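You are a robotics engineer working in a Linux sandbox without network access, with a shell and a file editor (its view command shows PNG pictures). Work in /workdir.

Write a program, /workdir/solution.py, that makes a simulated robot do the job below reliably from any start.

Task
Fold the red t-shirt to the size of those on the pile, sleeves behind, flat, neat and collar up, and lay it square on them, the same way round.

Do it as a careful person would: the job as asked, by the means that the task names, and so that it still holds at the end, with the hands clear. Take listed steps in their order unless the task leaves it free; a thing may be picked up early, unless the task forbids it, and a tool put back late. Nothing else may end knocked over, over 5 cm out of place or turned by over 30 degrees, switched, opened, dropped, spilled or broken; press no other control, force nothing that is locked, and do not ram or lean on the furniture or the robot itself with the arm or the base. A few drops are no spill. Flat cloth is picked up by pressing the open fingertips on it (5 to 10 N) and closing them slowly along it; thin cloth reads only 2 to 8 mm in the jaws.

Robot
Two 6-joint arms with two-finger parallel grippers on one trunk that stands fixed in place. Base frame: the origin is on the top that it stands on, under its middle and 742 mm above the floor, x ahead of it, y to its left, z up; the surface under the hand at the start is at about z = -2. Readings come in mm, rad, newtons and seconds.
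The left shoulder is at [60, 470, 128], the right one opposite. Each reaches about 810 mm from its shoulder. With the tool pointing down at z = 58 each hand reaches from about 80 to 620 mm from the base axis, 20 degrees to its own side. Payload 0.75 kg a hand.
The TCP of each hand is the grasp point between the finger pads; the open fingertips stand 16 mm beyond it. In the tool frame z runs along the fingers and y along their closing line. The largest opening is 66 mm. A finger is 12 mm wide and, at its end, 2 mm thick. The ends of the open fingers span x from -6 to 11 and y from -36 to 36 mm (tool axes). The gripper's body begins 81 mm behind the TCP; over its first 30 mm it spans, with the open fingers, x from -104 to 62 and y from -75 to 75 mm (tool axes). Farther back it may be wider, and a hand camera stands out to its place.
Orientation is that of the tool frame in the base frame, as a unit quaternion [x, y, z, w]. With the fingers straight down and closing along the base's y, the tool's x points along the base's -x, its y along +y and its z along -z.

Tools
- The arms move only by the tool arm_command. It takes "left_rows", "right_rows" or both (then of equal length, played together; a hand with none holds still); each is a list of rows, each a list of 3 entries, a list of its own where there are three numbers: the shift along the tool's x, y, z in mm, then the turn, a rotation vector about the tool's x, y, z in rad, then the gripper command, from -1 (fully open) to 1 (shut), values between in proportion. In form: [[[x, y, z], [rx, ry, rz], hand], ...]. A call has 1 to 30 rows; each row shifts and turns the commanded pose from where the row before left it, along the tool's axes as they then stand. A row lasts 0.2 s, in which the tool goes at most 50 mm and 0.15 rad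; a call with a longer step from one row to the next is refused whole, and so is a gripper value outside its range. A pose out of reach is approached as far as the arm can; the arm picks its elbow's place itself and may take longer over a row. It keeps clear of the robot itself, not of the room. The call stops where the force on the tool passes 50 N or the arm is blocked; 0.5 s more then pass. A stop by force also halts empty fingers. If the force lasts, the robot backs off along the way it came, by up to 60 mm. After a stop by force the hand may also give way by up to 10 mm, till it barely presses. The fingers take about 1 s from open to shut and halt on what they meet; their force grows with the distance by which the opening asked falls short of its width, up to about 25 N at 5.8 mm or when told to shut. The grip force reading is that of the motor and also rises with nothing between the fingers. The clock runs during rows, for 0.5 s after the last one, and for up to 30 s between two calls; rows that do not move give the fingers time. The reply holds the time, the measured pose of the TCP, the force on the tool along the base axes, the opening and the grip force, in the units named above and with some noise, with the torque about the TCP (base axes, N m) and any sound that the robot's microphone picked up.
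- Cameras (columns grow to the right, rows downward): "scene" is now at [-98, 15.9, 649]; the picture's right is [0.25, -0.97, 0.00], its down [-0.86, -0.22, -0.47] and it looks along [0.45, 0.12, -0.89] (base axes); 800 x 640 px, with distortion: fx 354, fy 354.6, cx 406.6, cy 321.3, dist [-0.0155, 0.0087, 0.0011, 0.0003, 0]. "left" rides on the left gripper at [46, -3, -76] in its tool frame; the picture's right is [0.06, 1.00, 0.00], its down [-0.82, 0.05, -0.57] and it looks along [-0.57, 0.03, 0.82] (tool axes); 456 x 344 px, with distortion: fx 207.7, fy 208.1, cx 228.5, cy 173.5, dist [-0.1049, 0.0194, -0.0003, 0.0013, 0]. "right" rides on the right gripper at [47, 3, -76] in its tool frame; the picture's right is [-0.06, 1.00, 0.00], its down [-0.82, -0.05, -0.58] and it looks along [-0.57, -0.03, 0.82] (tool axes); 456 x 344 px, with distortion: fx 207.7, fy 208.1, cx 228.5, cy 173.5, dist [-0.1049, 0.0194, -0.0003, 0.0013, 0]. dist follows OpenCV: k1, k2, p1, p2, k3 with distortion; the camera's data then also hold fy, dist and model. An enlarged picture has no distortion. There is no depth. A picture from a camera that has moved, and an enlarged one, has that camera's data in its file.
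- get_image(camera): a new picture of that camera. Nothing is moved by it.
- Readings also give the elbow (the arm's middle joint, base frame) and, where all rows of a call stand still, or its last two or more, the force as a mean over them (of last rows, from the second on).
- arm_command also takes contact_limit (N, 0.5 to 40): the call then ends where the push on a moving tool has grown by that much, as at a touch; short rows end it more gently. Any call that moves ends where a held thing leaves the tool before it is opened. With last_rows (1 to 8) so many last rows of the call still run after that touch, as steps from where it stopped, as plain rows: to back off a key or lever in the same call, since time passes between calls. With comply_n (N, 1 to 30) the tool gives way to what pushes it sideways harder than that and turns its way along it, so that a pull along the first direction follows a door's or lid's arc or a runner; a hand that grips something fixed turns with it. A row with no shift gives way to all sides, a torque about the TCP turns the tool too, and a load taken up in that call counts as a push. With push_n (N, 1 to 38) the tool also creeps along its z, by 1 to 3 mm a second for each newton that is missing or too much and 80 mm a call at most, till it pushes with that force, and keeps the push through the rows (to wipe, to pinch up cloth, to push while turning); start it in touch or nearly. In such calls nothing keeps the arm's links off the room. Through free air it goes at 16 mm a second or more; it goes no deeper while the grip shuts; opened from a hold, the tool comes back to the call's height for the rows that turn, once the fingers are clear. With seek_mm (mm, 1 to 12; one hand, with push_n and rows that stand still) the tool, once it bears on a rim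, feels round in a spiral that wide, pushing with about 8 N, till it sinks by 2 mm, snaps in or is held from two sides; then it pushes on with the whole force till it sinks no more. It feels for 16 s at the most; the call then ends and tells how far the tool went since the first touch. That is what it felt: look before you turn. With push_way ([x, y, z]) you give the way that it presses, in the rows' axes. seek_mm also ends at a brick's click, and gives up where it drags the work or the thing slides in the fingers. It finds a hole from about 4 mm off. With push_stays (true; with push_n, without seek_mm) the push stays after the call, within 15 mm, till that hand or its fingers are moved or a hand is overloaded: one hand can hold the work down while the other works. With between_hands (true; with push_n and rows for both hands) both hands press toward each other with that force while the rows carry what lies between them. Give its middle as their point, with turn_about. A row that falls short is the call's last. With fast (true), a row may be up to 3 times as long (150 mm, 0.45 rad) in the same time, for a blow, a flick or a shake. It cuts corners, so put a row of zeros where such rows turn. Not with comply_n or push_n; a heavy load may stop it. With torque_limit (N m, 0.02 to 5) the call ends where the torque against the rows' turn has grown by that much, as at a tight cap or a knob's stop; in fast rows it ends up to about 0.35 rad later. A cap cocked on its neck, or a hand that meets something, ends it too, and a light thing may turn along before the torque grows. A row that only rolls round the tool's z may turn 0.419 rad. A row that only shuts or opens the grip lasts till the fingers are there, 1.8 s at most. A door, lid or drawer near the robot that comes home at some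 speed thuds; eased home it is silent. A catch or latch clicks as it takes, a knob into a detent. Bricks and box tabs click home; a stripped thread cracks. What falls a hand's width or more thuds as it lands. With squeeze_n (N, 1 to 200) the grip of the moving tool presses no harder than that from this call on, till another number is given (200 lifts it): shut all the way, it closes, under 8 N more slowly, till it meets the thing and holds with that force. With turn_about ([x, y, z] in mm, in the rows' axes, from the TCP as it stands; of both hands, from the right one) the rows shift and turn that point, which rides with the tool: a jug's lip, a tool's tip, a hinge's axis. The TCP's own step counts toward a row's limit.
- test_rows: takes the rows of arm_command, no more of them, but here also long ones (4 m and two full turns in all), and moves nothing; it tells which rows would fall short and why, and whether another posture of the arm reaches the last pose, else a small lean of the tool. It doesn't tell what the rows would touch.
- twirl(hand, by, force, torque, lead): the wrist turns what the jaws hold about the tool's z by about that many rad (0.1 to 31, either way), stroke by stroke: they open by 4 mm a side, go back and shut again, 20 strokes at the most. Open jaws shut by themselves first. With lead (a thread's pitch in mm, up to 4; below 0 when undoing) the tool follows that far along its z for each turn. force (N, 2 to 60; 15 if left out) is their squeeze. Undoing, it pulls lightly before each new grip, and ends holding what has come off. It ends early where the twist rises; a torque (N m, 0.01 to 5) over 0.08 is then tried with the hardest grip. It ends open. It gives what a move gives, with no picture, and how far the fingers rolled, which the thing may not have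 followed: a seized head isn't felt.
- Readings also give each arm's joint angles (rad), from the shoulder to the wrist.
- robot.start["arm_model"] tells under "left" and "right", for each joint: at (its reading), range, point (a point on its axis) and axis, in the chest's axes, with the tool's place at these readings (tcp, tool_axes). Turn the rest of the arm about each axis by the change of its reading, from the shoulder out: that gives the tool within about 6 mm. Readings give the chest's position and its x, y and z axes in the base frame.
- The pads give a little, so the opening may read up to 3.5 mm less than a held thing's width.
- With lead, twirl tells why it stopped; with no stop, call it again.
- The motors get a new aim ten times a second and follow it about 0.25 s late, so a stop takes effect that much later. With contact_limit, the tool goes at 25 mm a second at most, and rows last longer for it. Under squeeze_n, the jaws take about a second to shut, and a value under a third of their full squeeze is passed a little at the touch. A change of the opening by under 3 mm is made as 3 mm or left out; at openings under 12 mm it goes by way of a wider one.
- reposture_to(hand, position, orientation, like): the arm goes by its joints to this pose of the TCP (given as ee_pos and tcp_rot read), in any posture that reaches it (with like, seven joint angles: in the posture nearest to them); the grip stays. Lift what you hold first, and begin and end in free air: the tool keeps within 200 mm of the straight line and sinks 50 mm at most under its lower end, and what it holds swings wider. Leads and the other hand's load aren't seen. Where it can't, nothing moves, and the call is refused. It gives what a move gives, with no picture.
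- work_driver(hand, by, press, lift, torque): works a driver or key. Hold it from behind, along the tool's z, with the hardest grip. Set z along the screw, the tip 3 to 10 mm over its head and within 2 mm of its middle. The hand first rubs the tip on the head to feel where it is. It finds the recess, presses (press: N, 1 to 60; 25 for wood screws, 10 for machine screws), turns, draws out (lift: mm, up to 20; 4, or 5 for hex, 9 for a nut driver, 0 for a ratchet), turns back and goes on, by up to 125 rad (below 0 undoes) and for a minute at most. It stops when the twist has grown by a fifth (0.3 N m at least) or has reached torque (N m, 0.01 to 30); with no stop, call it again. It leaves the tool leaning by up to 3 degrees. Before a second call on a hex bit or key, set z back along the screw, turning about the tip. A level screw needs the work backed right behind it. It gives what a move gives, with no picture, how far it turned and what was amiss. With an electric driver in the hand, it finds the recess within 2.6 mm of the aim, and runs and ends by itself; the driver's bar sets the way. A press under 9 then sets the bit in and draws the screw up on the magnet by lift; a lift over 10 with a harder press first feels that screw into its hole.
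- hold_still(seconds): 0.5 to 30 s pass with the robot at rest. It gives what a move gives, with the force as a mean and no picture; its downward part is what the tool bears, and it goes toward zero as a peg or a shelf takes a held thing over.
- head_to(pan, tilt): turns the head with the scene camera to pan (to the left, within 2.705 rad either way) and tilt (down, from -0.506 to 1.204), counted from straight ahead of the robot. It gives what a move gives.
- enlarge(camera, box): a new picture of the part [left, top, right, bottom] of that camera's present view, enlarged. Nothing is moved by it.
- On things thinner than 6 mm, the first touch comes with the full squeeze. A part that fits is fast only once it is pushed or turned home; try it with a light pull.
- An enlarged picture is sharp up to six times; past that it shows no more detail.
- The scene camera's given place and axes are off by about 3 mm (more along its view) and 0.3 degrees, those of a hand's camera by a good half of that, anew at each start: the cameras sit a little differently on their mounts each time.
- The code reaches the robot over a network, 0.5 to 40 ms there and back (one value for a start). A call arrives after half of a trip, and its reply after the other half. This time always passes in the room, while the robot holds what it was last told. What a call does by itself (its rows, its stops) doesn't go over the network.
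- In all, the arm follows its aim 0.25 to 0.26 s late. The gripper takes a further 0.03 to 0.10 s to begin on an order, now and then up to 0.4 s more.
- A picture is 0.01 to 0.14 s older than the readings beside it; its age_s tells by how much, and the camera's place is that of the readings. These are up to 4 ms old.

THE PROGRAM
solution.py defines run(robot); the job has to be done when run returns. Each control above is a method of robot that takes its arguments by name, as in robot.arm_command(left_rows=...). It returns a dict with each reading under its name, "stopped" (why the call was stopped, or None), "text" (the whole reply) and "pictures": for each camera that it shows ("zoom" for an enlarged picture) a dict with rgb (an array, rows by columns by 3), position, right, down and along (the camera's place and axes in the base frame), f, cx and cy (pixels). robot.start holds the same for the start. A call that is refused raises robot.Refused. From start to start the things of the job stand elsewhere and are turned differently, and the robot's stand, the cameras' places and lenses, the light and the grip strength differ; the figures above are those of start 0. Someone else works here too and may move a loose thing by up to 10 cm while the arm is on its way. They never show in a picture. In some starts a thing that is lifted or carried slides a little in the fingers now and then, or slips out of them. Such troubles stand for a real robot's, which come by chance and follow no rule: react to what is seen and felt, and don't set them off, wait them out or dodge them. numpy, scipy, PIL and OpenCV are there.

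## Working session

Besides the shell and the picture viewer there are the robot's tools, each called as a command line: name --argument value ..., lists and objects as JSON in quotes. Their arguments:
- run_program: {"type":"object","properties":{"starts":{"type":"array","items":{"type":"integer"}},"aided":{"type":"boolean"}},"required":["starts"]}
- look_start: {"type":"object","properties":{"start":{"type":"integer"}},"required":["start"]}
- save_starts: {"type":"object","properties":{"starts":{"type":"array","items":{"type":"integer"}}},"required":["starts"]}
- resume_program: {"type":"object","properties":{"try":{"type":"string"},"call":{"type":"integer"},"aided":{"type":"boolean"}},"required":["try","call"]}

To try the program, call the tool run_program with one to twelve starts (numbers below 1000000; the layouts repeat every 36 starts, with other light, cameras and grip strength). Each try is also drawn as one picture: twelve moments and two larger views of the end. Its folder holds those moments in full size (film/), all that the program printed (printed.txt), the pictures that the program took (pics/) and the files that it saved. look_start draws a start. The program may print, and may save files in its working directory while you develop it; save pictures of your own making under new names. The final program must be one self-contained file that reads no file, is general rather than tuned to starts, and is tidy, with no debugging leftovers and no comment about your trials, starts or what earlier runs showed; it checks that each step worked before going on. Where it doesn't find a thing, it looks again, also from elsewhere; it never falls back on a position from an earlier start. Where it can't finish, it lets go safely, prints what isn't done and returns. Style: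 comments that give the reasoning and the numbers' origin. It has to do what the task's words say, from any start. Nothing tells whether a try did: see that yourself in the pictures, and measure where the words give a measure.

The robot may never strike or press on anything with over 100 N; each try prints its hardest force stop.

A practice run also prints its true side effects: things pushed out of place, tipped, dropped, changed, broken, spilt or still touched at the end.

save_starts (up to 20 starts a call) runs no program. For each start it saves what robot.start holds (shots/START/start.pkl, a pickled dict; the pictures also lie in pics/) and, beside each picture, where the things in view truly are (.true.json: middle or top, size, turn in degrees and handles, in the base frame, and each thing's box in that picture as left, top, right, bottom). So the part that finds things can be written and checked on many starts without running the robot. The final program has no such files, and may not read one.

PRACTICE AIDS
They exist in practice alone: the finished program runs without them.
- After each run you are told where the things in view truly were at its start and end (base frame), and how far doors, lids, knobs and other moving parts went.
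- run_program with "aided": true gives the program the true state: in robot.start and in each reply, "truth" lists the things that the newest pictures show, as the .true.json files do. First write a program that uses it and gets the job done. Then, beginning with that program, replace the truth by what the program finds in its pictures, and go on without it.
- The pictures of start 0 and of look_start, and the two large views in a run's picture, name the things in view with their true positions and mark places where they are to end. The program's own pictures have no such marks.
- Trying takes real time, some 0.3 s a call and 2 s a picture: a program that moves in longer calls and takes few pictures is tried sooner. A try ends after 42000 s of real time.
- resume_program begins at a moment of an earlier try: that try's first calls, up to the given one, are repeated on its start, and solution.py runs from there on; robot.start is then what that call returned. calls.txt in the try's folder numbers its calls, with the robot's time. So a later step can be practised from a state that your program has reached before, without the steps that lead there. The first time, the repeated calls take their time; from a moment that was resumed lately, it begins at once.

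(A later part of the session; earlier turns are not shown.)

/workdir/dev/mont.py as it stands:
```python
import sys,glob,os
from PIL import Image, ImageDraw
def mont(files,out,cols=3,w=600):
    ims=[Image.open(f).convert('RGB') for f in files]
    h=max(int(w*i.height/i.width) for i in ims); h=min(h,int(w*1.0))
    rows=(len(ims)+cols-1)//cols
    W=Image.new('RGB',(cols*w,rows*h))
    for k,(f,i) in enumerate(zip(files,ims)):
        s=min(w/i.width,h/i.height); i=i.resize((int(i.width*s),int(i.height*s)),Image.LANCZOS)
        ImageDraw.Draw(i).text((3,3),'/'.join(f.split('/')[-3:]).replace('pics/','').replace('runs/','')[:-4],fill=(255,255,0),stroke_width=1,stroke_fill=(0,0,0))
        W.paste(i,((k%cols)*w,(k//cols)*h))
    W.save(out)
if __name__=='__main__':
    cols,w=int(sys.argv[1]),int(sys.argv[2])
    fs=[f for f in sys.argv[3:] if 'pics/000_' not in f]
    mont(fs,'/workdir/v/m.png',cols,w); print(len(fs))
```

View /workdir/v/m.png

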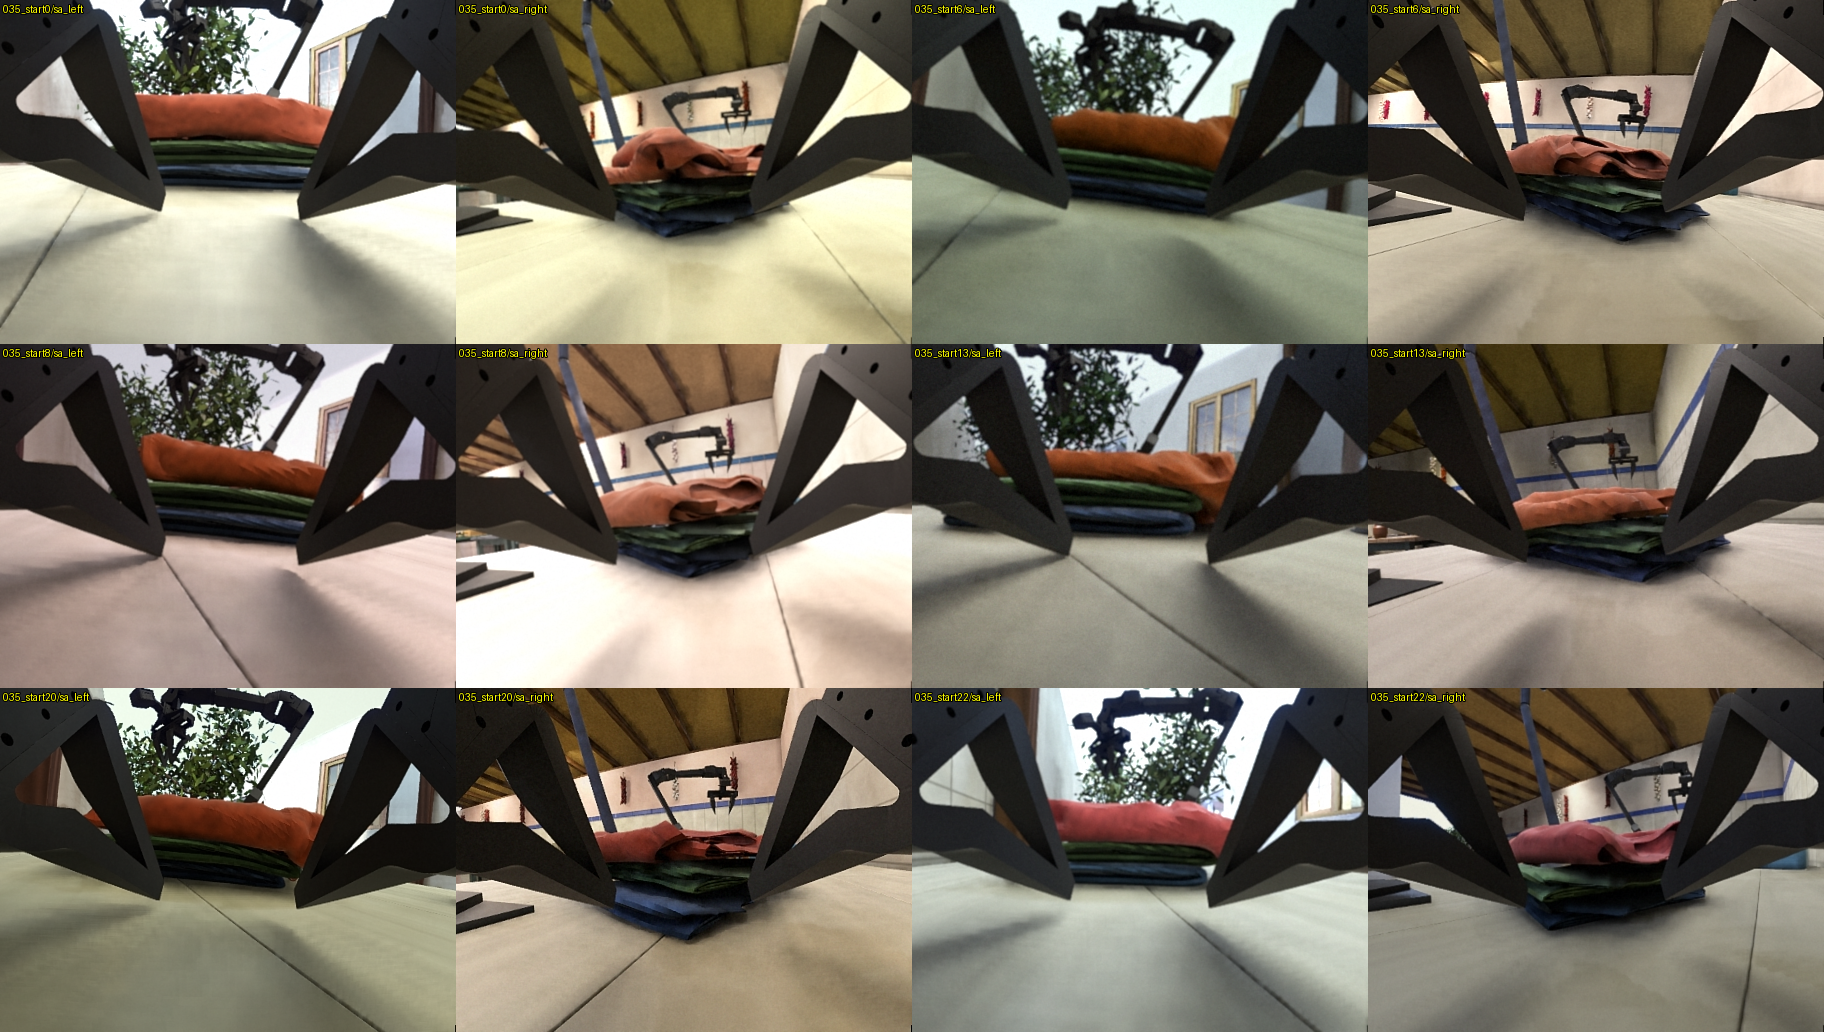

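```bash
cd /workdir && F=""; for s in 0 6 8 13 20 22; do n=$(grep -B2 "^END" runs/035_start$s/log.txt | grep LOOK | awk '{print $2}'); p=$(grep -B1 "^HALF" runs/035_start$s/log.txt | grep LOOK | awk '{print $2}'); F="$F runs/035_start$s/$p.png runs/035_start$s/$n.png"; done; python3 dev/mont.py 4 480 $F; for s in 0 6 13 20; do echo == $s; sed -n '/^HALF/,/^END/p' runs/035_start$s/log.txt | cut -c1-230; done
```

```text
12
== 0
HALF (-21,8) 1 (62,1) ['(193,143)0', '(186,-161)0', '(136,-193)-1', '(129,147)10', '(209,-13)5'] collar (225,-1) hem-sh -6
PILE (289,-248) -27 220x177 [('green', [291.0, -248.0, 28.0]), ('blue ', [298.0, -246.0, 8.0])]
PINCH left (278,277) out 136 facing -134 lean 0.12
PINCH right (412,150) out -44 facing 49 lean 0.72
#133 [2030 174.0] pinch/approach n20 | l [279 276  37] F[0 0 2] o34.3 | r [412 153  22] F[-6 -9  1] o52.9  
  sight left h20 (-15,-11) floor -4
  sight right h21 (-5,7) floor -4
#136 [2043 174.8] _/pinch n1 | l [265 266  27] F[ 0 -1  2] o34.3 | r [410 160  12] F[ -6 -12   1] o52.9  
#137 [2058 175.9] pinch/touch_down n9 | l [263 268  19] F[ 2 -1 -4] o34.3 | r [410 161  11] F[-1 -2 -1] o52.9 stopped in row 3 (right hand): touch 
#138 [2085 177.9] pinch/touch_down n9 | l [265 266   1] F[0 0 0] o34.0 stopped in row 8 (left hand): touch 
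#139 [2095 178.6] _/pinch n1 | l [266 265   1] F[-1  1 14] o34.6 | r [410 160  11] F[4 6 8] o52.7  
  sight left h22 (-7,2) floor -2
  sight right h23 (-13,1) floor 1
#142 [2123 180.5] pinch/correct n6 | l [268 278   1] F[-4  1 17] o34.8  
  sight left h24 (-11,-2) floor -2
#144 [2150 181.9] _/pinch n4 | l [273 274   1] F[-4  3 14] o2.4 | r [405 162  12] F[ -4 -10   5] o3.0  
#145 [2193 185.0] stack/go n13 | l [205 199 383] F[-2  4 -6] o2.2 | r [342  87 371] F[ 0  1 -3] o3.0  
  glance ['(-277,361)383 o2.2', '(-104,323)371 o3.0'] ['(-99,347)317', '(-140,377)131', '(-215,276)62', '(-161,361)287', '(-97,278)288']
#147 [2227 187.4] stack/go n9 | l [241 -98 390] F[-2  8 -5] o2.2 | r [ 401 -178  393] F[ 0  0 -4] o2.4  
  glance ['(-111,112)390 o2.2', '(68,114)393 o2.4'] ['(73,118)333', '(49,134)153', '(10,15)91', '(12,115)300', '(88,65)329']
#149 [2278 190.4] stack/go n11 | l [ 154 -286  170] F[-1  7  1] o2.2 | r [ 302 -365  183] F[0 1 2] o2.4  
  glance ['(-104,-95)170 o2.2', '(65,-98)183 o2.4'] ['(77,-103)133', '(53,24)45', '(16,-20)40', '(17,-96)98', '(102,-118)153']
#151 [2308 191.9] stack/go n5 | l [ 179 -228   83] F[-2  3 -1] o2.2 | r [ 330 -310   86] F[-5 -4  0] o2.4  
  glance ['(-107,-32)83 o2.2', '(65,-37)86 o2.4'] ['(64,-88)63', '(55,21)46', '(14,-20)39', '(9,-94)67', '(101,-93)76']
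#153 [2335 193.1] stack/go n3 | l [ 215 -157   64] F[  4 -10  -1] o2.2 | r [ 365 -240   69] F[-7 -5  0] o2.4  
  glance ['(-107,48)64 o2.2', '(65,42)69 o2.4'] ['(54,-14)52', '(56,23)42', '(14,-19)38', '(3,-17)76', '(92,-16)55']
#155 [2357 194.1] stack/go n2 | l [ 228 -124   58] F[  5 -10  -1] o2.2 | r [ 382 -206   57] F[-8 -6  0] o2.4  
  glance ['(-110,83)58 o2.2', '(64,80)57 o2.4'] ['(55,22)43', '(56,24)40', '(14,-19)38', '(3,18)65', '(94,18)48']
#157 [2451 200.3] stack/release n4 | l [240 -74 124] F[ 4 -6 -1] o30.2 | r [ 422 -171  118] F[-8 -8 -1] o30.5  
#158 [2460 204.4] stack/park n18 | l [254 560 228] F[4 2 2] o30.2 | r [ 248 -561  230] F[ 2 -1  4] o30.5  
LOOK t08 call 160 area 42 {'centre': [277, -244, 54], 'top_z': 86, 'own_corners': [[347, -254, 42], [349, -253, 39], [293, -272, 38], [301, -235, 64]], 'lies_open': 0.28, 'neck': [383, -275, 43]}
TOP (282,-251) -26 237x192 [('green', [290.0, -248.0, 26.0]), ('blue ', [298.0, -245.0, 7.0])]
END ['(70,22)42', '(71,24)39', '(31,-19)38', '(20,17)64', '(112,21)43']
== 6
HALF (-16,-3) 1 (54,1) ['(203,146)-1', '(195,-156)0', '(111,-241)0', '(113,234)2', '(206,-4)8'] collar (223,1) hem-sh 10
PILE (273,-250) -29 216x177 [('green', [270.0, -247.0, 26.0]), ('blue ', [278.0, -245.0, 6.0])]
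PINCH left (274,266) out 135 facing -135 lean 0.12
PINCH right (413,136) out -45 facing 48 lean 0.62
#176 [2546 230.4] pinch/approach n19 | l [276 266  38] F[1 0 2] o34.0 | r [415 136  22] F[ -7 -11  -1] o59.3  
  sight left h32 (1,3) floor -4
  sight right h33 (-14,-3) floor -4
#179 [2556 231.3] _/pinch n1 | l [278 269  27] F[0 1 2] o34.0 | r [407 132   1] F[ 8 12  0] o59.3  
#180 [2572 232.4] pinch/touch_down n9 | l [276 271  17] F[ 0 -1 -4] o34.0 | r [407 133   1] F[0 0 3] o59.3 stopped in row 3 (right hand): touch 
#181 [2600 234.6] pinch/touch_down n9 | l [278 268  -1] F[ 1 -2  2] o34.0 stopped in row 8 (left hand): touch 
#182 [2611 235.3] _/pinch n1 | l [278 268  -1] F[-1  1 12] o34.2 | r [406 133   1] F[ 2  4 10] o59.1  
  sight left h34 (-0,0) floor -3
  sight right h35 (-3,10) floor -9
#185 [2638 237.5] pinch/correct n7 | l [271 267  -1] F[-3  1 12] o34.4 | r [416 149   1] F[ -7 -11   9] o59.3  
  sight left h36 (1,3) floor -3
  sight right h37 (-6,8) floor -9
#188 [2664 239.0] _/pinch n4 | l [278 260   0] F[ 1  1 10] o4.0 | r [418 152  -1] F[2 0 5] o19.2  
#189 [2700 242.1] stack/go n13 | l [215 182 383] F[-2  4 -6] o3.4 | r [357  74 370] F[ 1  2 -2] o1.9  
  glance ['(-258,351)383 o3.4', '(-81,325)370 o1.9'] ['(-78,328)353', '(-144,318)120', '(-276,295)66', '(-156,395)267', '(-108,293)266']
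#191 [2730 244.6] stack/go n9 | l [ 236 -104  389] F[-2  8 -5] o3.4 | r [ 397 -189  388] F[ 1  0 -4] o1.9  
  glance ['(-103,111)389 o3.4', '(79,113)388 o1.9'] ['(81,116)364', '(37,74)140', '(-93,47)76', '(4,149)259', '(58,63)287']
#193 [2771 247.5] stack/go n11 | l [ 138 -287  167] F[-3 10  0] o3.4 | r [ 295 -373  182] F[1 2 3] o1.9  
  glance ['(-101,-97)167 o3.4', '(78,-97)182 o1.9'] ['(83,-92)140', '(42,5)45', '(-95,40)43', '(9,-43)55', '(61,-127)79']
#195 [2802 249.2] stack/go n5 | l [ 168 -230   92] F[-2  3  0] o3.4 | r [ 323 -318   84] F[-4 -3  1] o1.9  
  glance ['(-102,-32)92 o3.4', '(77,-36)84 o1.9'] ['(76,-45)47', '(41,4)48', '(-95,42)43', '(3,-40)47', '(55,-137)28']
#197 [2822 250.4] stack/go n3 | l [ 204 -160   51] F[  3 -10  -1] o3.4 | r [ 363 -251   69] F[-6 -5 -1] o1.9  
  glance ['(-104,46)51 o3.4', '(79,42)69 o1.9'] ['(78,18)61', '(41,14)38', '(-93,49)32', '(-1,-27)46', '(55,-78)59']
#199 [2840 251.4] stack/go n2 | l [ 221 -128   57] F[ 4 -9 -1] o3.4 | r [ 379 -220   57] F[-7 -6  0] o1.7  
  glance ['(-104,82)57 o3.4', '(78,77)57 o1.7'] ['(78,52)51', '(41,14)41', '(-93,46)35', '(5,-12)58', '(56,-43)59']
#201 [2870 253.5] stack/release n5 | l [233 -78 122] F[ 3 -7 -2] o30.4 | r [ 415 -182  103] F[ 0  0 -2] o29.8  
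#202 [2875 257.6] stack/park n18 | l [251 561 231] F[3 1 1] o30.4 | r [ 250 -561  225] F[ 4 -2  2] o29.8  
LOOK t11 call 204 area 41 {'centre': [230, -230, 49], 'top_z': 81, 'own_corners': [[363, -250, 44], [316, -259, 41], [213, -167, 35], [272, -266, 57]], 'lies_open': 0.27, 'neck': [300, -317, 55]}
TOP (239,-238) -36 237x191 [('green', [270.0, -246.0, 25.0]), ('blue ', [278.0, -244.0, 6.0])]
END ['(82,33)44', '(45,3)41', '(-89,34)35', '(10,-24)57', '(59,-56)55']
== 13
HALF (-10,-2) 1 (60,-6) ['(197,159)2', '(197,-155)0', '(150,-173)2', '(120,165)1', '(224,-6)2'] collar (233,-6) hem-sh -12
PILE (277,-233) -30 213x180 [('green', [282.0, -236.0, 28.0]), ('blue ', [289.0, -233.0, 9.0])]
PINCH left (278,263) out 135 facing -135 lean 0.12
PINCH right (411,128) out -45 facing 48 lean 0.62
#151 [2177 191.3] pinch/approach n19 | l [283 262  37] F[ 1 -1  2] o33.8 | r [413 133  21] F[-6 -9  0] o62.2  
  sight left h22 (-4,4) floor -4
  sight right h23 (11,13) floor -4
#154 [2183 192.3] _/pinch n1 | l [279 266  26] F[ 1 -1  2] o33.8 | r [424 148  17] F[ -9 -14   5] o62.2  
#155 [2195 193.4] pinch/touch_down n9 | l [278 268  20] F[ 2 -2 -3] o33.8 | r [424 149  19] F[-5 -8  0] o62.2 stopped in row 3 (right hand): touch 
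#156 [2213 195.4] pinch/touch_down n9 | l [279 266   1] F[-1  0  5] o34.0 stopped in row 8 (left hand): touch 
#157 [2222 196.2] _/pinch n1 | l [280 266   1] F[-1  0 15] o34.0 | r [422 149  17] F[5 9 8] o61.9  
  sight left h24 (4,10) floor -1
  sight right h25 (2,9) floor 6
#160 [2243 197.9] pinch/correct n5 | r [417 139  17] F[-4 -6 14] o62.2  
  sight right h26 (2,9) floor 6
#162 [2267 199.5] _/pinch n4 | l [284 262   1] F[-1  1 12] o4.1 | r [425 137  13] F[-4 -9  5] o12.1  
#163 [2310 202.6] stack/go n13 | l [217 188 385] F[-2  4 -6] o3.2 | r [360  64 371] F[ 1  1 -3] o1.2  
  glance ['(-261,337)385 o3.2', '(-74,300)371 o1.2'] ['(-270,373)190', '(-200,309)100', '(-222,290)64', '(-177,358)238', '(-83,277)283']
#165 [2344 205.0] stack/go n8 | l [236 -79 389] F[-1  7 -5] o3.4 | r [ 403 -176  394] F[4 4 5] o1.2  
  glance ['(-112,114)389 o3.4', '(81,113)394 o1.2'] ['(-101,145)198', '(-36,62)119', '(-36,48)88', '(-12,129)246', '(77,87)319']
#167 [2397 207.9] stack/go n11 | l [ 137 -259  170] F[-3 11 -1] o3.4 | r [ 297 -358  177] F[1 2 1] o1.2  
  glance ['(-109,-91)170 o3.4', '(79,-98)177 o1.2'] ['(-106,4)35', '(-38,14)47', '(-39,32)40', '(1,-87)42', '(85,-102)125']
#169 [2432 209.4] stack/go n4 | l [ 165 -205   93] F[0 0 1] o3.2 | r [ 328 -304   88] F[-5 -3  0] o1.2  
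  glance ['(-111,-31)93 o3.2', '(79,-36)88 o1.2'] ['(-107,5)34', '(-38,15)48', '(-39,32)40', '(0,-89)42', '(86,-79)46']
#171 [2477 210.8] stack/go n3 | l [ 204 -135   55] F[ 5 -9 -1] o3.2 | r [ 368 -234   67] F[-7 -5  0] o1.2  
  glance ['(-112,50)55 o3.2', '(79,45)67 o1.2'] ['(-110,14)28', '(-39,18)42', '(-39,35)38', '(-2,-48)63', '(85,-30)54']
#173 [2507 211.8] stack/go n2 | l [ 221 -105   57] F[ 5 -9  0] o3.2 | r [ 385 -203   58] F[-6 -7  0] o1.2  
  glance ['(-112,84)57 o3.2', '(79,80)58 o1.2'] ['(-110,18)22', '(-40,20)43', '(-40,36)39', '(-9,-22)67', '(83,2)50']
#175 [2538 213.9] stack/release n5 | l [238 -62 122] F[ 4 -6 -2] o30.3 | r [ 418 -164  113] F[-4 -6 -2] o30.3  
#176 [2542 218.1] stack/park n18 | l [253 561 230] F[3 2 2] o30.3 | r [ 250 -561  226] F[ 3 -1  4] o30.3  
LOOK t09 call 178 area 44 {'centre': [213, -210, 45], 'top_z': 76, 'own_corners': [[190, -165, 22], [251, -198, 43], [259, -184, 39], [254, -253, 66]], 'lies_open': 0.3, 'neck': [344, -274, 41]}
TOP (233,-222) -34 253x184 [('green', [282.0, -235.0, 27.0]), ('blue ', [289.0, -233.0, 8.0])]
END ['(-111,25)22', '(-41,25)43', '(-41,41)39', '(-12,-21)66', '(77,3)41']
== 20
HALF (-25,5) -1 (51,-3) ['(219,140)-2', '(203,-166)6', '(146,-193)-2', '(133,161)-5', '(212,-7)4'] collar (220,-1) hem-sh 21
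PILE (266,-245) -24 215x172 [('green', [271.0, -250.0, 24.0]), ('blue ', [269.0, -268.0, 4.0])]
PINCH left (265,246) out 133 facing -137 lean 0.12
PINCH right (402,105) out -47 facing 45 lean 0.48
#145 [2161 201.9] pinch/approach n19 | l [266 245  31] F[ 1 -1  2] o33.9 | r [405 105  21] F[-6 -9  0] o65.9  
  sight left h20 (2,-8) floor -4
  sight right h21 (-2,-9) floor -4
#148 [2165 202.8] _/pinch n1 | l [267 242  18] F[-3  2  1] o33.9 | r [402 100   1] F[ 6 13  0] o65.8  
#149 [2172 204.0] pinch/touch_down n9 | l [267 240  13] F[ 2 -1 -1] o33.9 | r [403 100   1] F[-2 -5  4] o65.9 stopped in row 3 (right hand): touch 
#150 [2191 205.9] pinch/touch_down n8 | l [270 236  -2] F[0 1 3] o34.0 stopped in row 7 (left hand): touch 
#151 [2202 206.6] _/pinch n1 | l [271 236  -3] F[-1  1 12] o34.0 | r [403 100   2] F[3 6 9] o65.6  
  sight left h22 (8,-6) floor -5
  sight right h23 (2,-3) floor -8
#154 [2236 208.6] pinch/correct n6 | r [407 106   2] F[-3 -5 12] o65.9  
  sight right h24 (2,-3) floor -8
#156 [2263 210.1] _/pinch n4 | l [278 229  -1] F[0 2 8] o3.4 | r [413 103  -2] F[-2 -7  4] o21.1  
#157 [2306 213.2] stack/go n13 | l [209 159 384] F[-2  3 -6] o3.3 | r [346  30 373] F[ 0  1 -3] o2.1  
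  glance ['(-214,348)384 o3.3', '(-37,284)373 o2.1'] ['(-28,289)343', '(-78,295)133', '(-200,298)63', '(-118,370)257', '(-67,264)284']
#159 [2336 215.5] stack/go n8 | l [ 216 -102  390] F[-2  7 -5] o3.3 | r [ 393 -178  390] F[ 0  1 -3] o2.1  
  glance ['(-103,111)390 o3.3', '(90,113)390 o2.1'] ['(100,118)357', '(70,86)151', '(-52,53)70', '(2,130)250', '(70,79)300']
#161 [2389 218.5] stack/go n11 | l [ 137 -295  171] F[0 3 1] o3.3 | r [ 308 -370  179] F[-1  0  1] o2.1  
  glance ['(-99,-97)171 o3.3', '(89,-97)179 o2.1'] ['(103,-93)133', '(73,-0)37', '(-59,61)41', '(10,-50)49', '(71,-119)94']
#163 [2424 220.2] stack/go n5 | l [ 163 -233   76] F[-1  3 -2] o3.3 | r [ 333 -312   86] F[-4 -4  0] o2.1  
  glance ['(-100,-30)76 o3.3', '(88,-35)86 o2.1'] ['(96,-54)47', '(72,0)37', '(-59,62)39', '(7,-40)43', '(63,-125)37']
#165 [2456 221.4] stack/go n3 | l [ 195 -165   63] F[  2 -11  -2] o3.2 | r [ 364 -239   66] F[-5 -4  0] o2.1  
  glance ['(-97,46)63 o3.2', '(87,45)66 o2.1'] ['(93,5)49', '(72,3)37', '(-61,64)37', '(9,1)48', '(63,-56)53']
#167 [2488 222.4] stack/go n2 | l [ 207 -132   57] F[ 3 -9 -2] o3.2 | r [ 378 -208   54] F[-6 -6  0] o2.1  
  glance ['(-100,81)57 o3.2', '(88,79)54 o2.1'] ['(92,37)40', '(71,4)36', '(-61,65)33', '(8,20)50', '(63,-25)50']
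#169 [2538 224.7] stack/release n4 | l [222 -84 122] F[ 4 -8 -1] o30.2 | r [ 404 -163  114] F[-6 -6 -2] o30.1  
#170 [2542 228.8] stack/park n18 | l [253 561 226] F[4 1 0] o30.2 | r [ 252 -562  226] F[ 3 -2  3] o30.1  
LOOK t11 call 172 area 40 {'centre': [240, -224, 45], 'top_z': 70, 'own_corners': [[364, -247, 36], [333, -270, 36], [237, -162, 33], [282, -231, 50]], 'lies_open': 0.27, 'neck': [315, -293, 50]}
TOP (244,-233) -31 232x186 [('blue ', [269.0, -268.0, 4.0]), ('green', [270.0, -249.0, 22.0])]
END ['(81,37)36', '(65,1)36', '(-71,50)33', '(2,11)50', '(61,-27)50']
```

View /workdir/v/m.png

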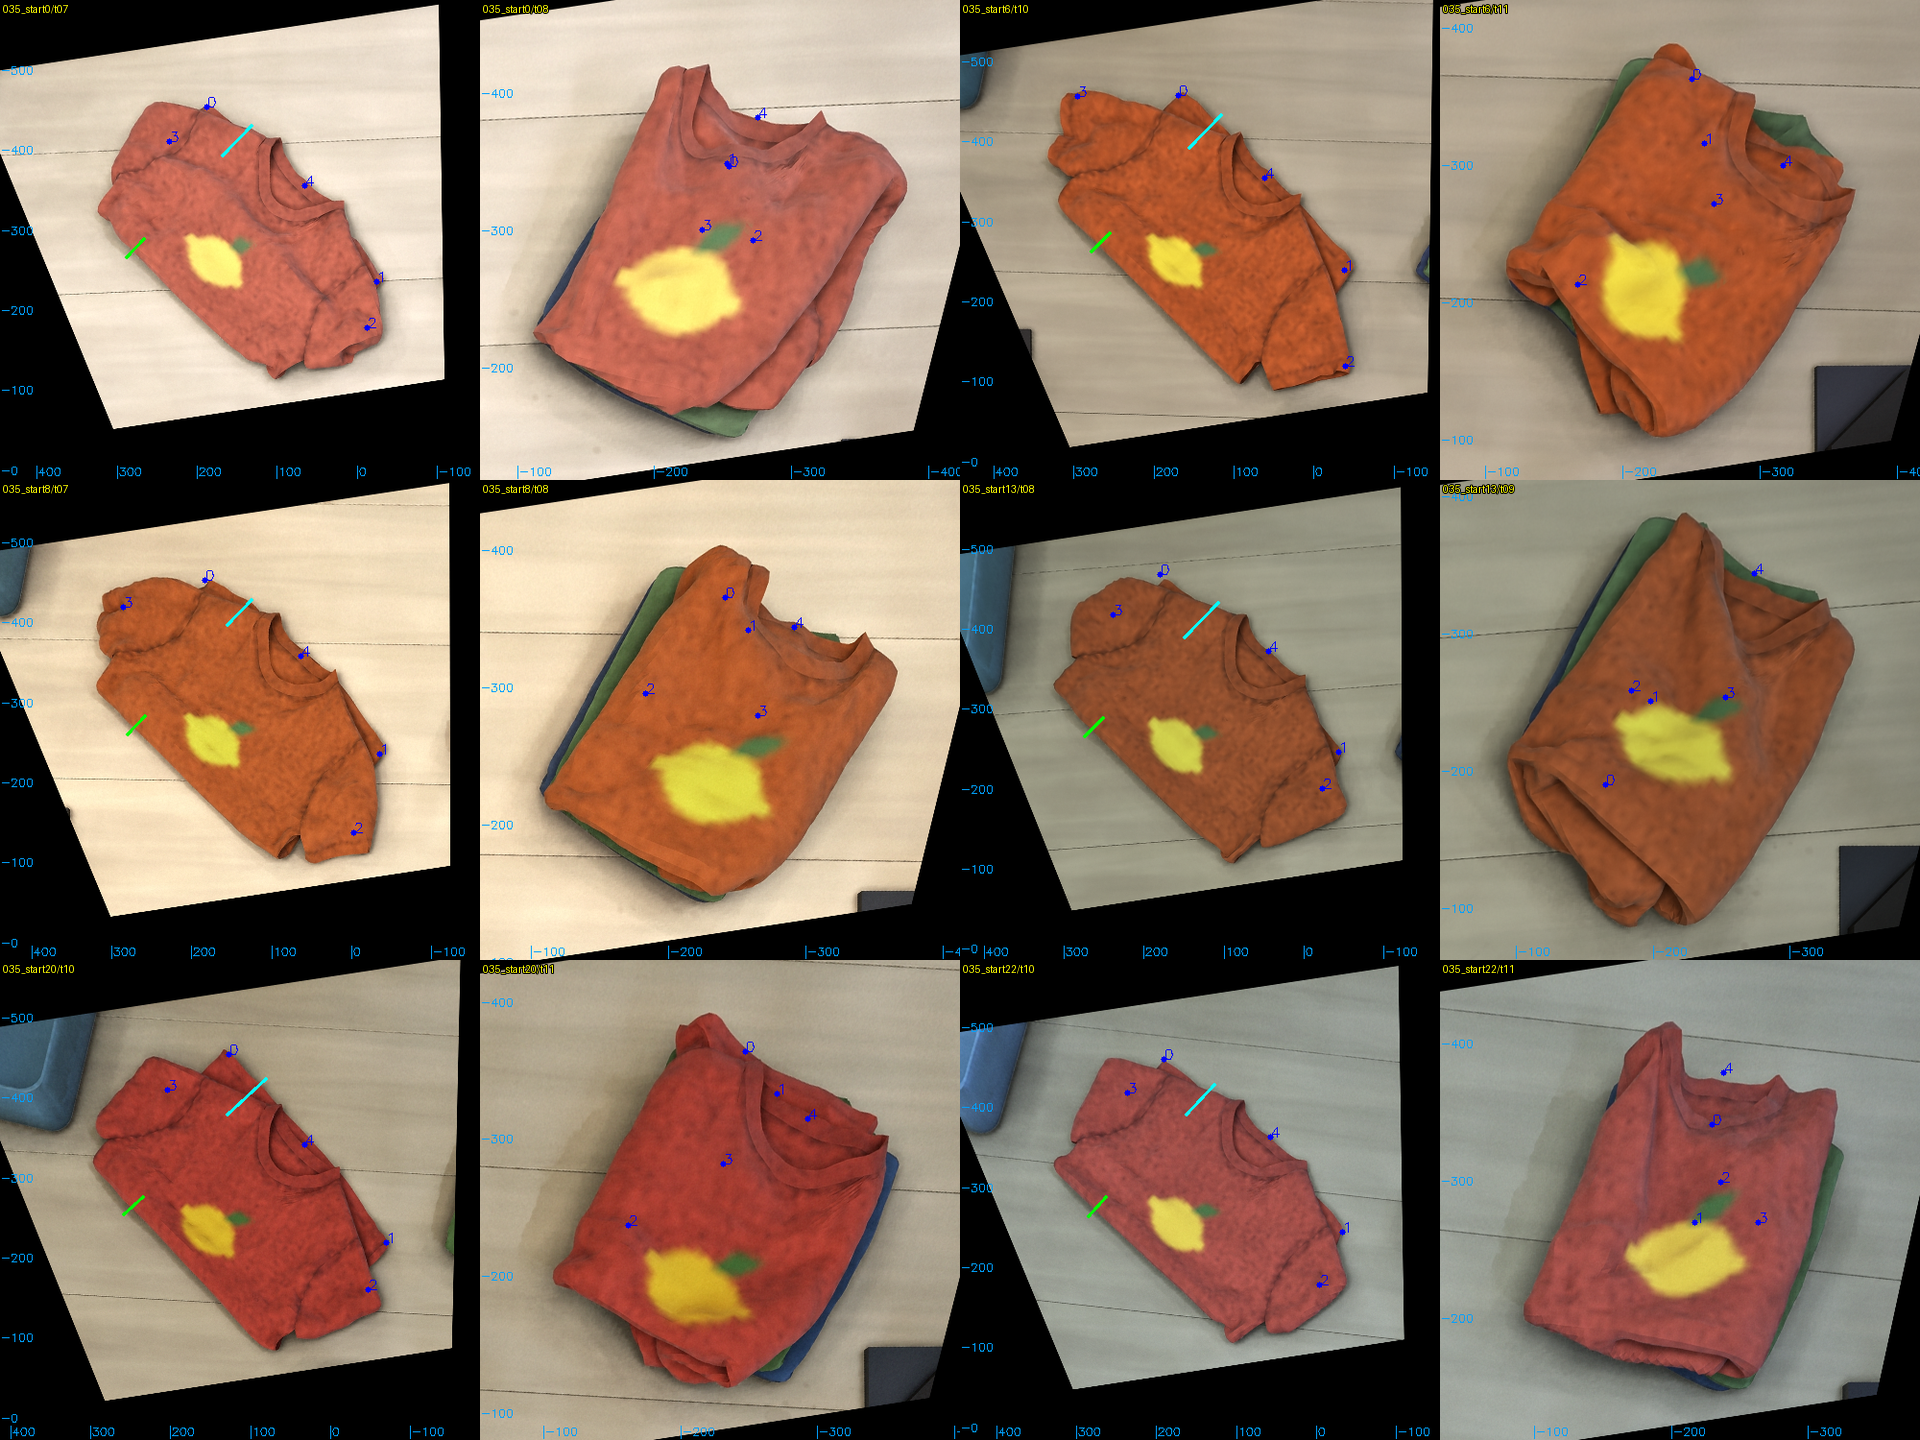

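```bash
cd /workdir && ls runs/035_start0/pics | tail -30 | tr '\n' ' '; python3 - <<'E'
from PIL import Image
import glob
ims=[]
for s,ns in ((0,(146,148,150,152,154,156)),(13,(164,166,174)),(6,(190,192,200))):
    for n in ns:
        f=glob.glob(f'/workdir/runs/035_start{s}/pics/*scene.png')
        f=sorted(f)
    print(s,len(f),[x.split('/')[-1] for x in f[-14:]])
E
for s in 8 22 16; do echo == $s; sed -n '/^HALF/,/^END/p' runs/035_start$s/log.txt | grep -E "HALF|_/pinch n[2-9]|glance|TOP|PILE" | cut -c1-200; done
```

```text
159_left.json 159_left.png 160_right.json 160_right.png 162_left.json 162_left.png 165_scene.json 165_scene.png 167_scene.json 167_scene.png 169_scene.json 169_scene.png 171_scene.json 171_scene.png 173_scene.json 173_scene.png 175_scene.json 175_scene.png 179_scene.json 179_scene.png 180_zoom.json 180_zoom.png 182_left.json 182_left.png 187_right.json 187_right.png 196_scene.json 196_scene.png 197_zoom.json 197_zoom.png 0 40 ['135_scene.png', '138_scene.png', '141_scene.png', '144_scene.png', '147_scene.png', '149_scene.png', '165_scene.png', '167_scene.png', '169_scene.png', '171_scene.png', '173_scene.png', '175_scene.png', '179_scene.png', '196_scene.png']
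13 42 ['157_scene.png', '160_scene.png', '163_scene.png', '166_scene.png', '168_scene.png', '184_scene.png', '186_scene.png', '188_scene.png', '190_scene.png', '192_scene.png', '194_scene.png', '197_scene.png', '214_scene.png', '222_scene.png']
6 48 ['196_scene.png', '213_scene.png', '215_scene.png', '217_scene.png', '219_scene.png', '221_scene.png', '223_scene.png', '226_scene.png', '243_scene.png', '250_scene.png', '257_scene.png', '264_scene.png', '271_scene.png', '278_scene.png']
== 8
HALF (-19,-2) 1 (57,2) ['(193,150)-1', '(191,-159)-1', '(98,-204)-4', '(98,199)-4', '(209,-3)4'] collar (226,2) hem-sh 0
PILE (280,-242) -26 213x180 [('green', [280.0, -242.0, 24.0]), ('blue ', [287.0, -239.0, 5.0])]
#133 [1848 169.5] _/pinch n4 | l [272 265  -1] F[-3  2 13] o3.7 | r [404 159   5] F[-2 -6  6] o3.2  
  glance ['(-257,354)384 o3.2', '(-88,323)377 o2.7'] ['(-76,333)350', '(-126,349)123', '(-232,308)57', '(-132,381)275', '(-88,287)274']
  glance ['(-105,115)390 o3.2', '(66,116)394 o2.7'] ['(75,114)360', '(56,100)145', '(-27,46)73', '(27,138)269', '(82,65)310']
  glance ['(-103,-93)168 o3.2', '(65,-97)186 o2.7'] ['(75,-108)149', '(65,5)48', '(-21,46)47', '(34,-65)60', '(91,-117)135']
  glance ['(-104,-32)91 o3.2', '(65,-37)85 o2.7'] ['(70,-62)68', '(64,0)47', '(-18,47)44', '(20,-57)48', '(84,-74)44']
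  glance ['(-104,47)53 o3.2', '(66,43)65 o2.7'] ['(73,17)59', '(63,12)37', '(-12,61)39', '(17,-36)56', '(77,-38)48']
  glance ['(-105,82)55 o3.2', '(66,78)55 o2.7'] ['(77,42)44', '(62,14)37', '(-12,62)35', '(9,-14)60', '(77,-7)46']
TOP (269,-243) -31 224x174 [('green', [282.0, -234.0, 23.0]), ('blue ', [289.0, -233.0, 4.0])]
== 22
HALF (-18,4) 3 (57,-4) ['(195,150)-6', '(191,-161)-6', '(124,-185)-7', '(134,154)-6', '(215,-14)-6'] collar (226,-6) hem-sh -6
PILE (283,-229) -20 201x180 [('green', [283.0, -237.0, 22.0]), ('blue ', [289.0, -232.0, 2.0])]
#176 [2560 241.9] _/pinch n4 | l [280 274  -6] F[-2  1 11] o3.5 | r [403 156   5] F[-3 -6  8] o13.2  
  glance ['(-217,378)382 o3.5', '(-58,313)376 o3.2'] ['(-54,326)322', '(-104,356)148', '(-151,304)67', '(-110,363)259', '(-52,273)302']
  glance ['(-110,110)382 o3.5', '(62,114)383 o3.0'] ['(64,115)327', '(12,116)163', '(6,53)87', '(6,111)254', '(82,82)332']
  glance ['(-107,-96)163 o3.5', '(61,-95)177 o3.0'] ['(66,-92)119', '(-19,-30)67', '(17,-2)34', '(16,-66)46', '(91,-113)164']
  glance ['(-108,-29)68 o3.5', '(61,-36)80 o3.0'] ['(56,-79)46', '(-23,-28)57', '(18,-2)34', '(12,-64)39', '(76,-50)66']
  glance ['(-109,49)65 o3.5', '(62,42)63 o3.0'] ['(57,-10)51', '(-16,2)48', '(17,-0)33', '(3,-53)44', '(92,-6)59']
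  glance ['(-109,83)53 o3.5', '(62,80)50 o3.0'] ['(53,26)42', '(-18,9)46', '(17,-0)33', '(-2,-34)62', '(92,24)52']
TOP (277,-212) -17 228x173 [('green', [283.0, -237.0, 21.0]), ('blue ', [289.0, -232.0, 2.0])]
== 16
HALF (-10,5) 1 (52,-5) ['(208,143)-8', '(189,-173)1', '(122,-155)-2', '(124,157)-6', '(209,-8)-2'] collar (221,-5) hem-sh 15
PILE (262,-254) -19 220x170 [('green', [265.0, -255.0, 20.0]), ('blue ', [271.0, -248.0, 0.0])]
#175 [2581 226.9] _/pinch n4 | l [291 265  -7] F[-3  2 12] o5.0 | r [424 141  -3] F[ -5 -11   2] o32.0  
```

```bash
cd /workdir && python3 dev/mont.py 3 640 runs/035_start0/pics/{149,165,167,169,171,175}_scene.png runs/035_start13/pics/{184,186}_scene.png runs/035_start6/pics/213_scene.png
```

```text
9
```

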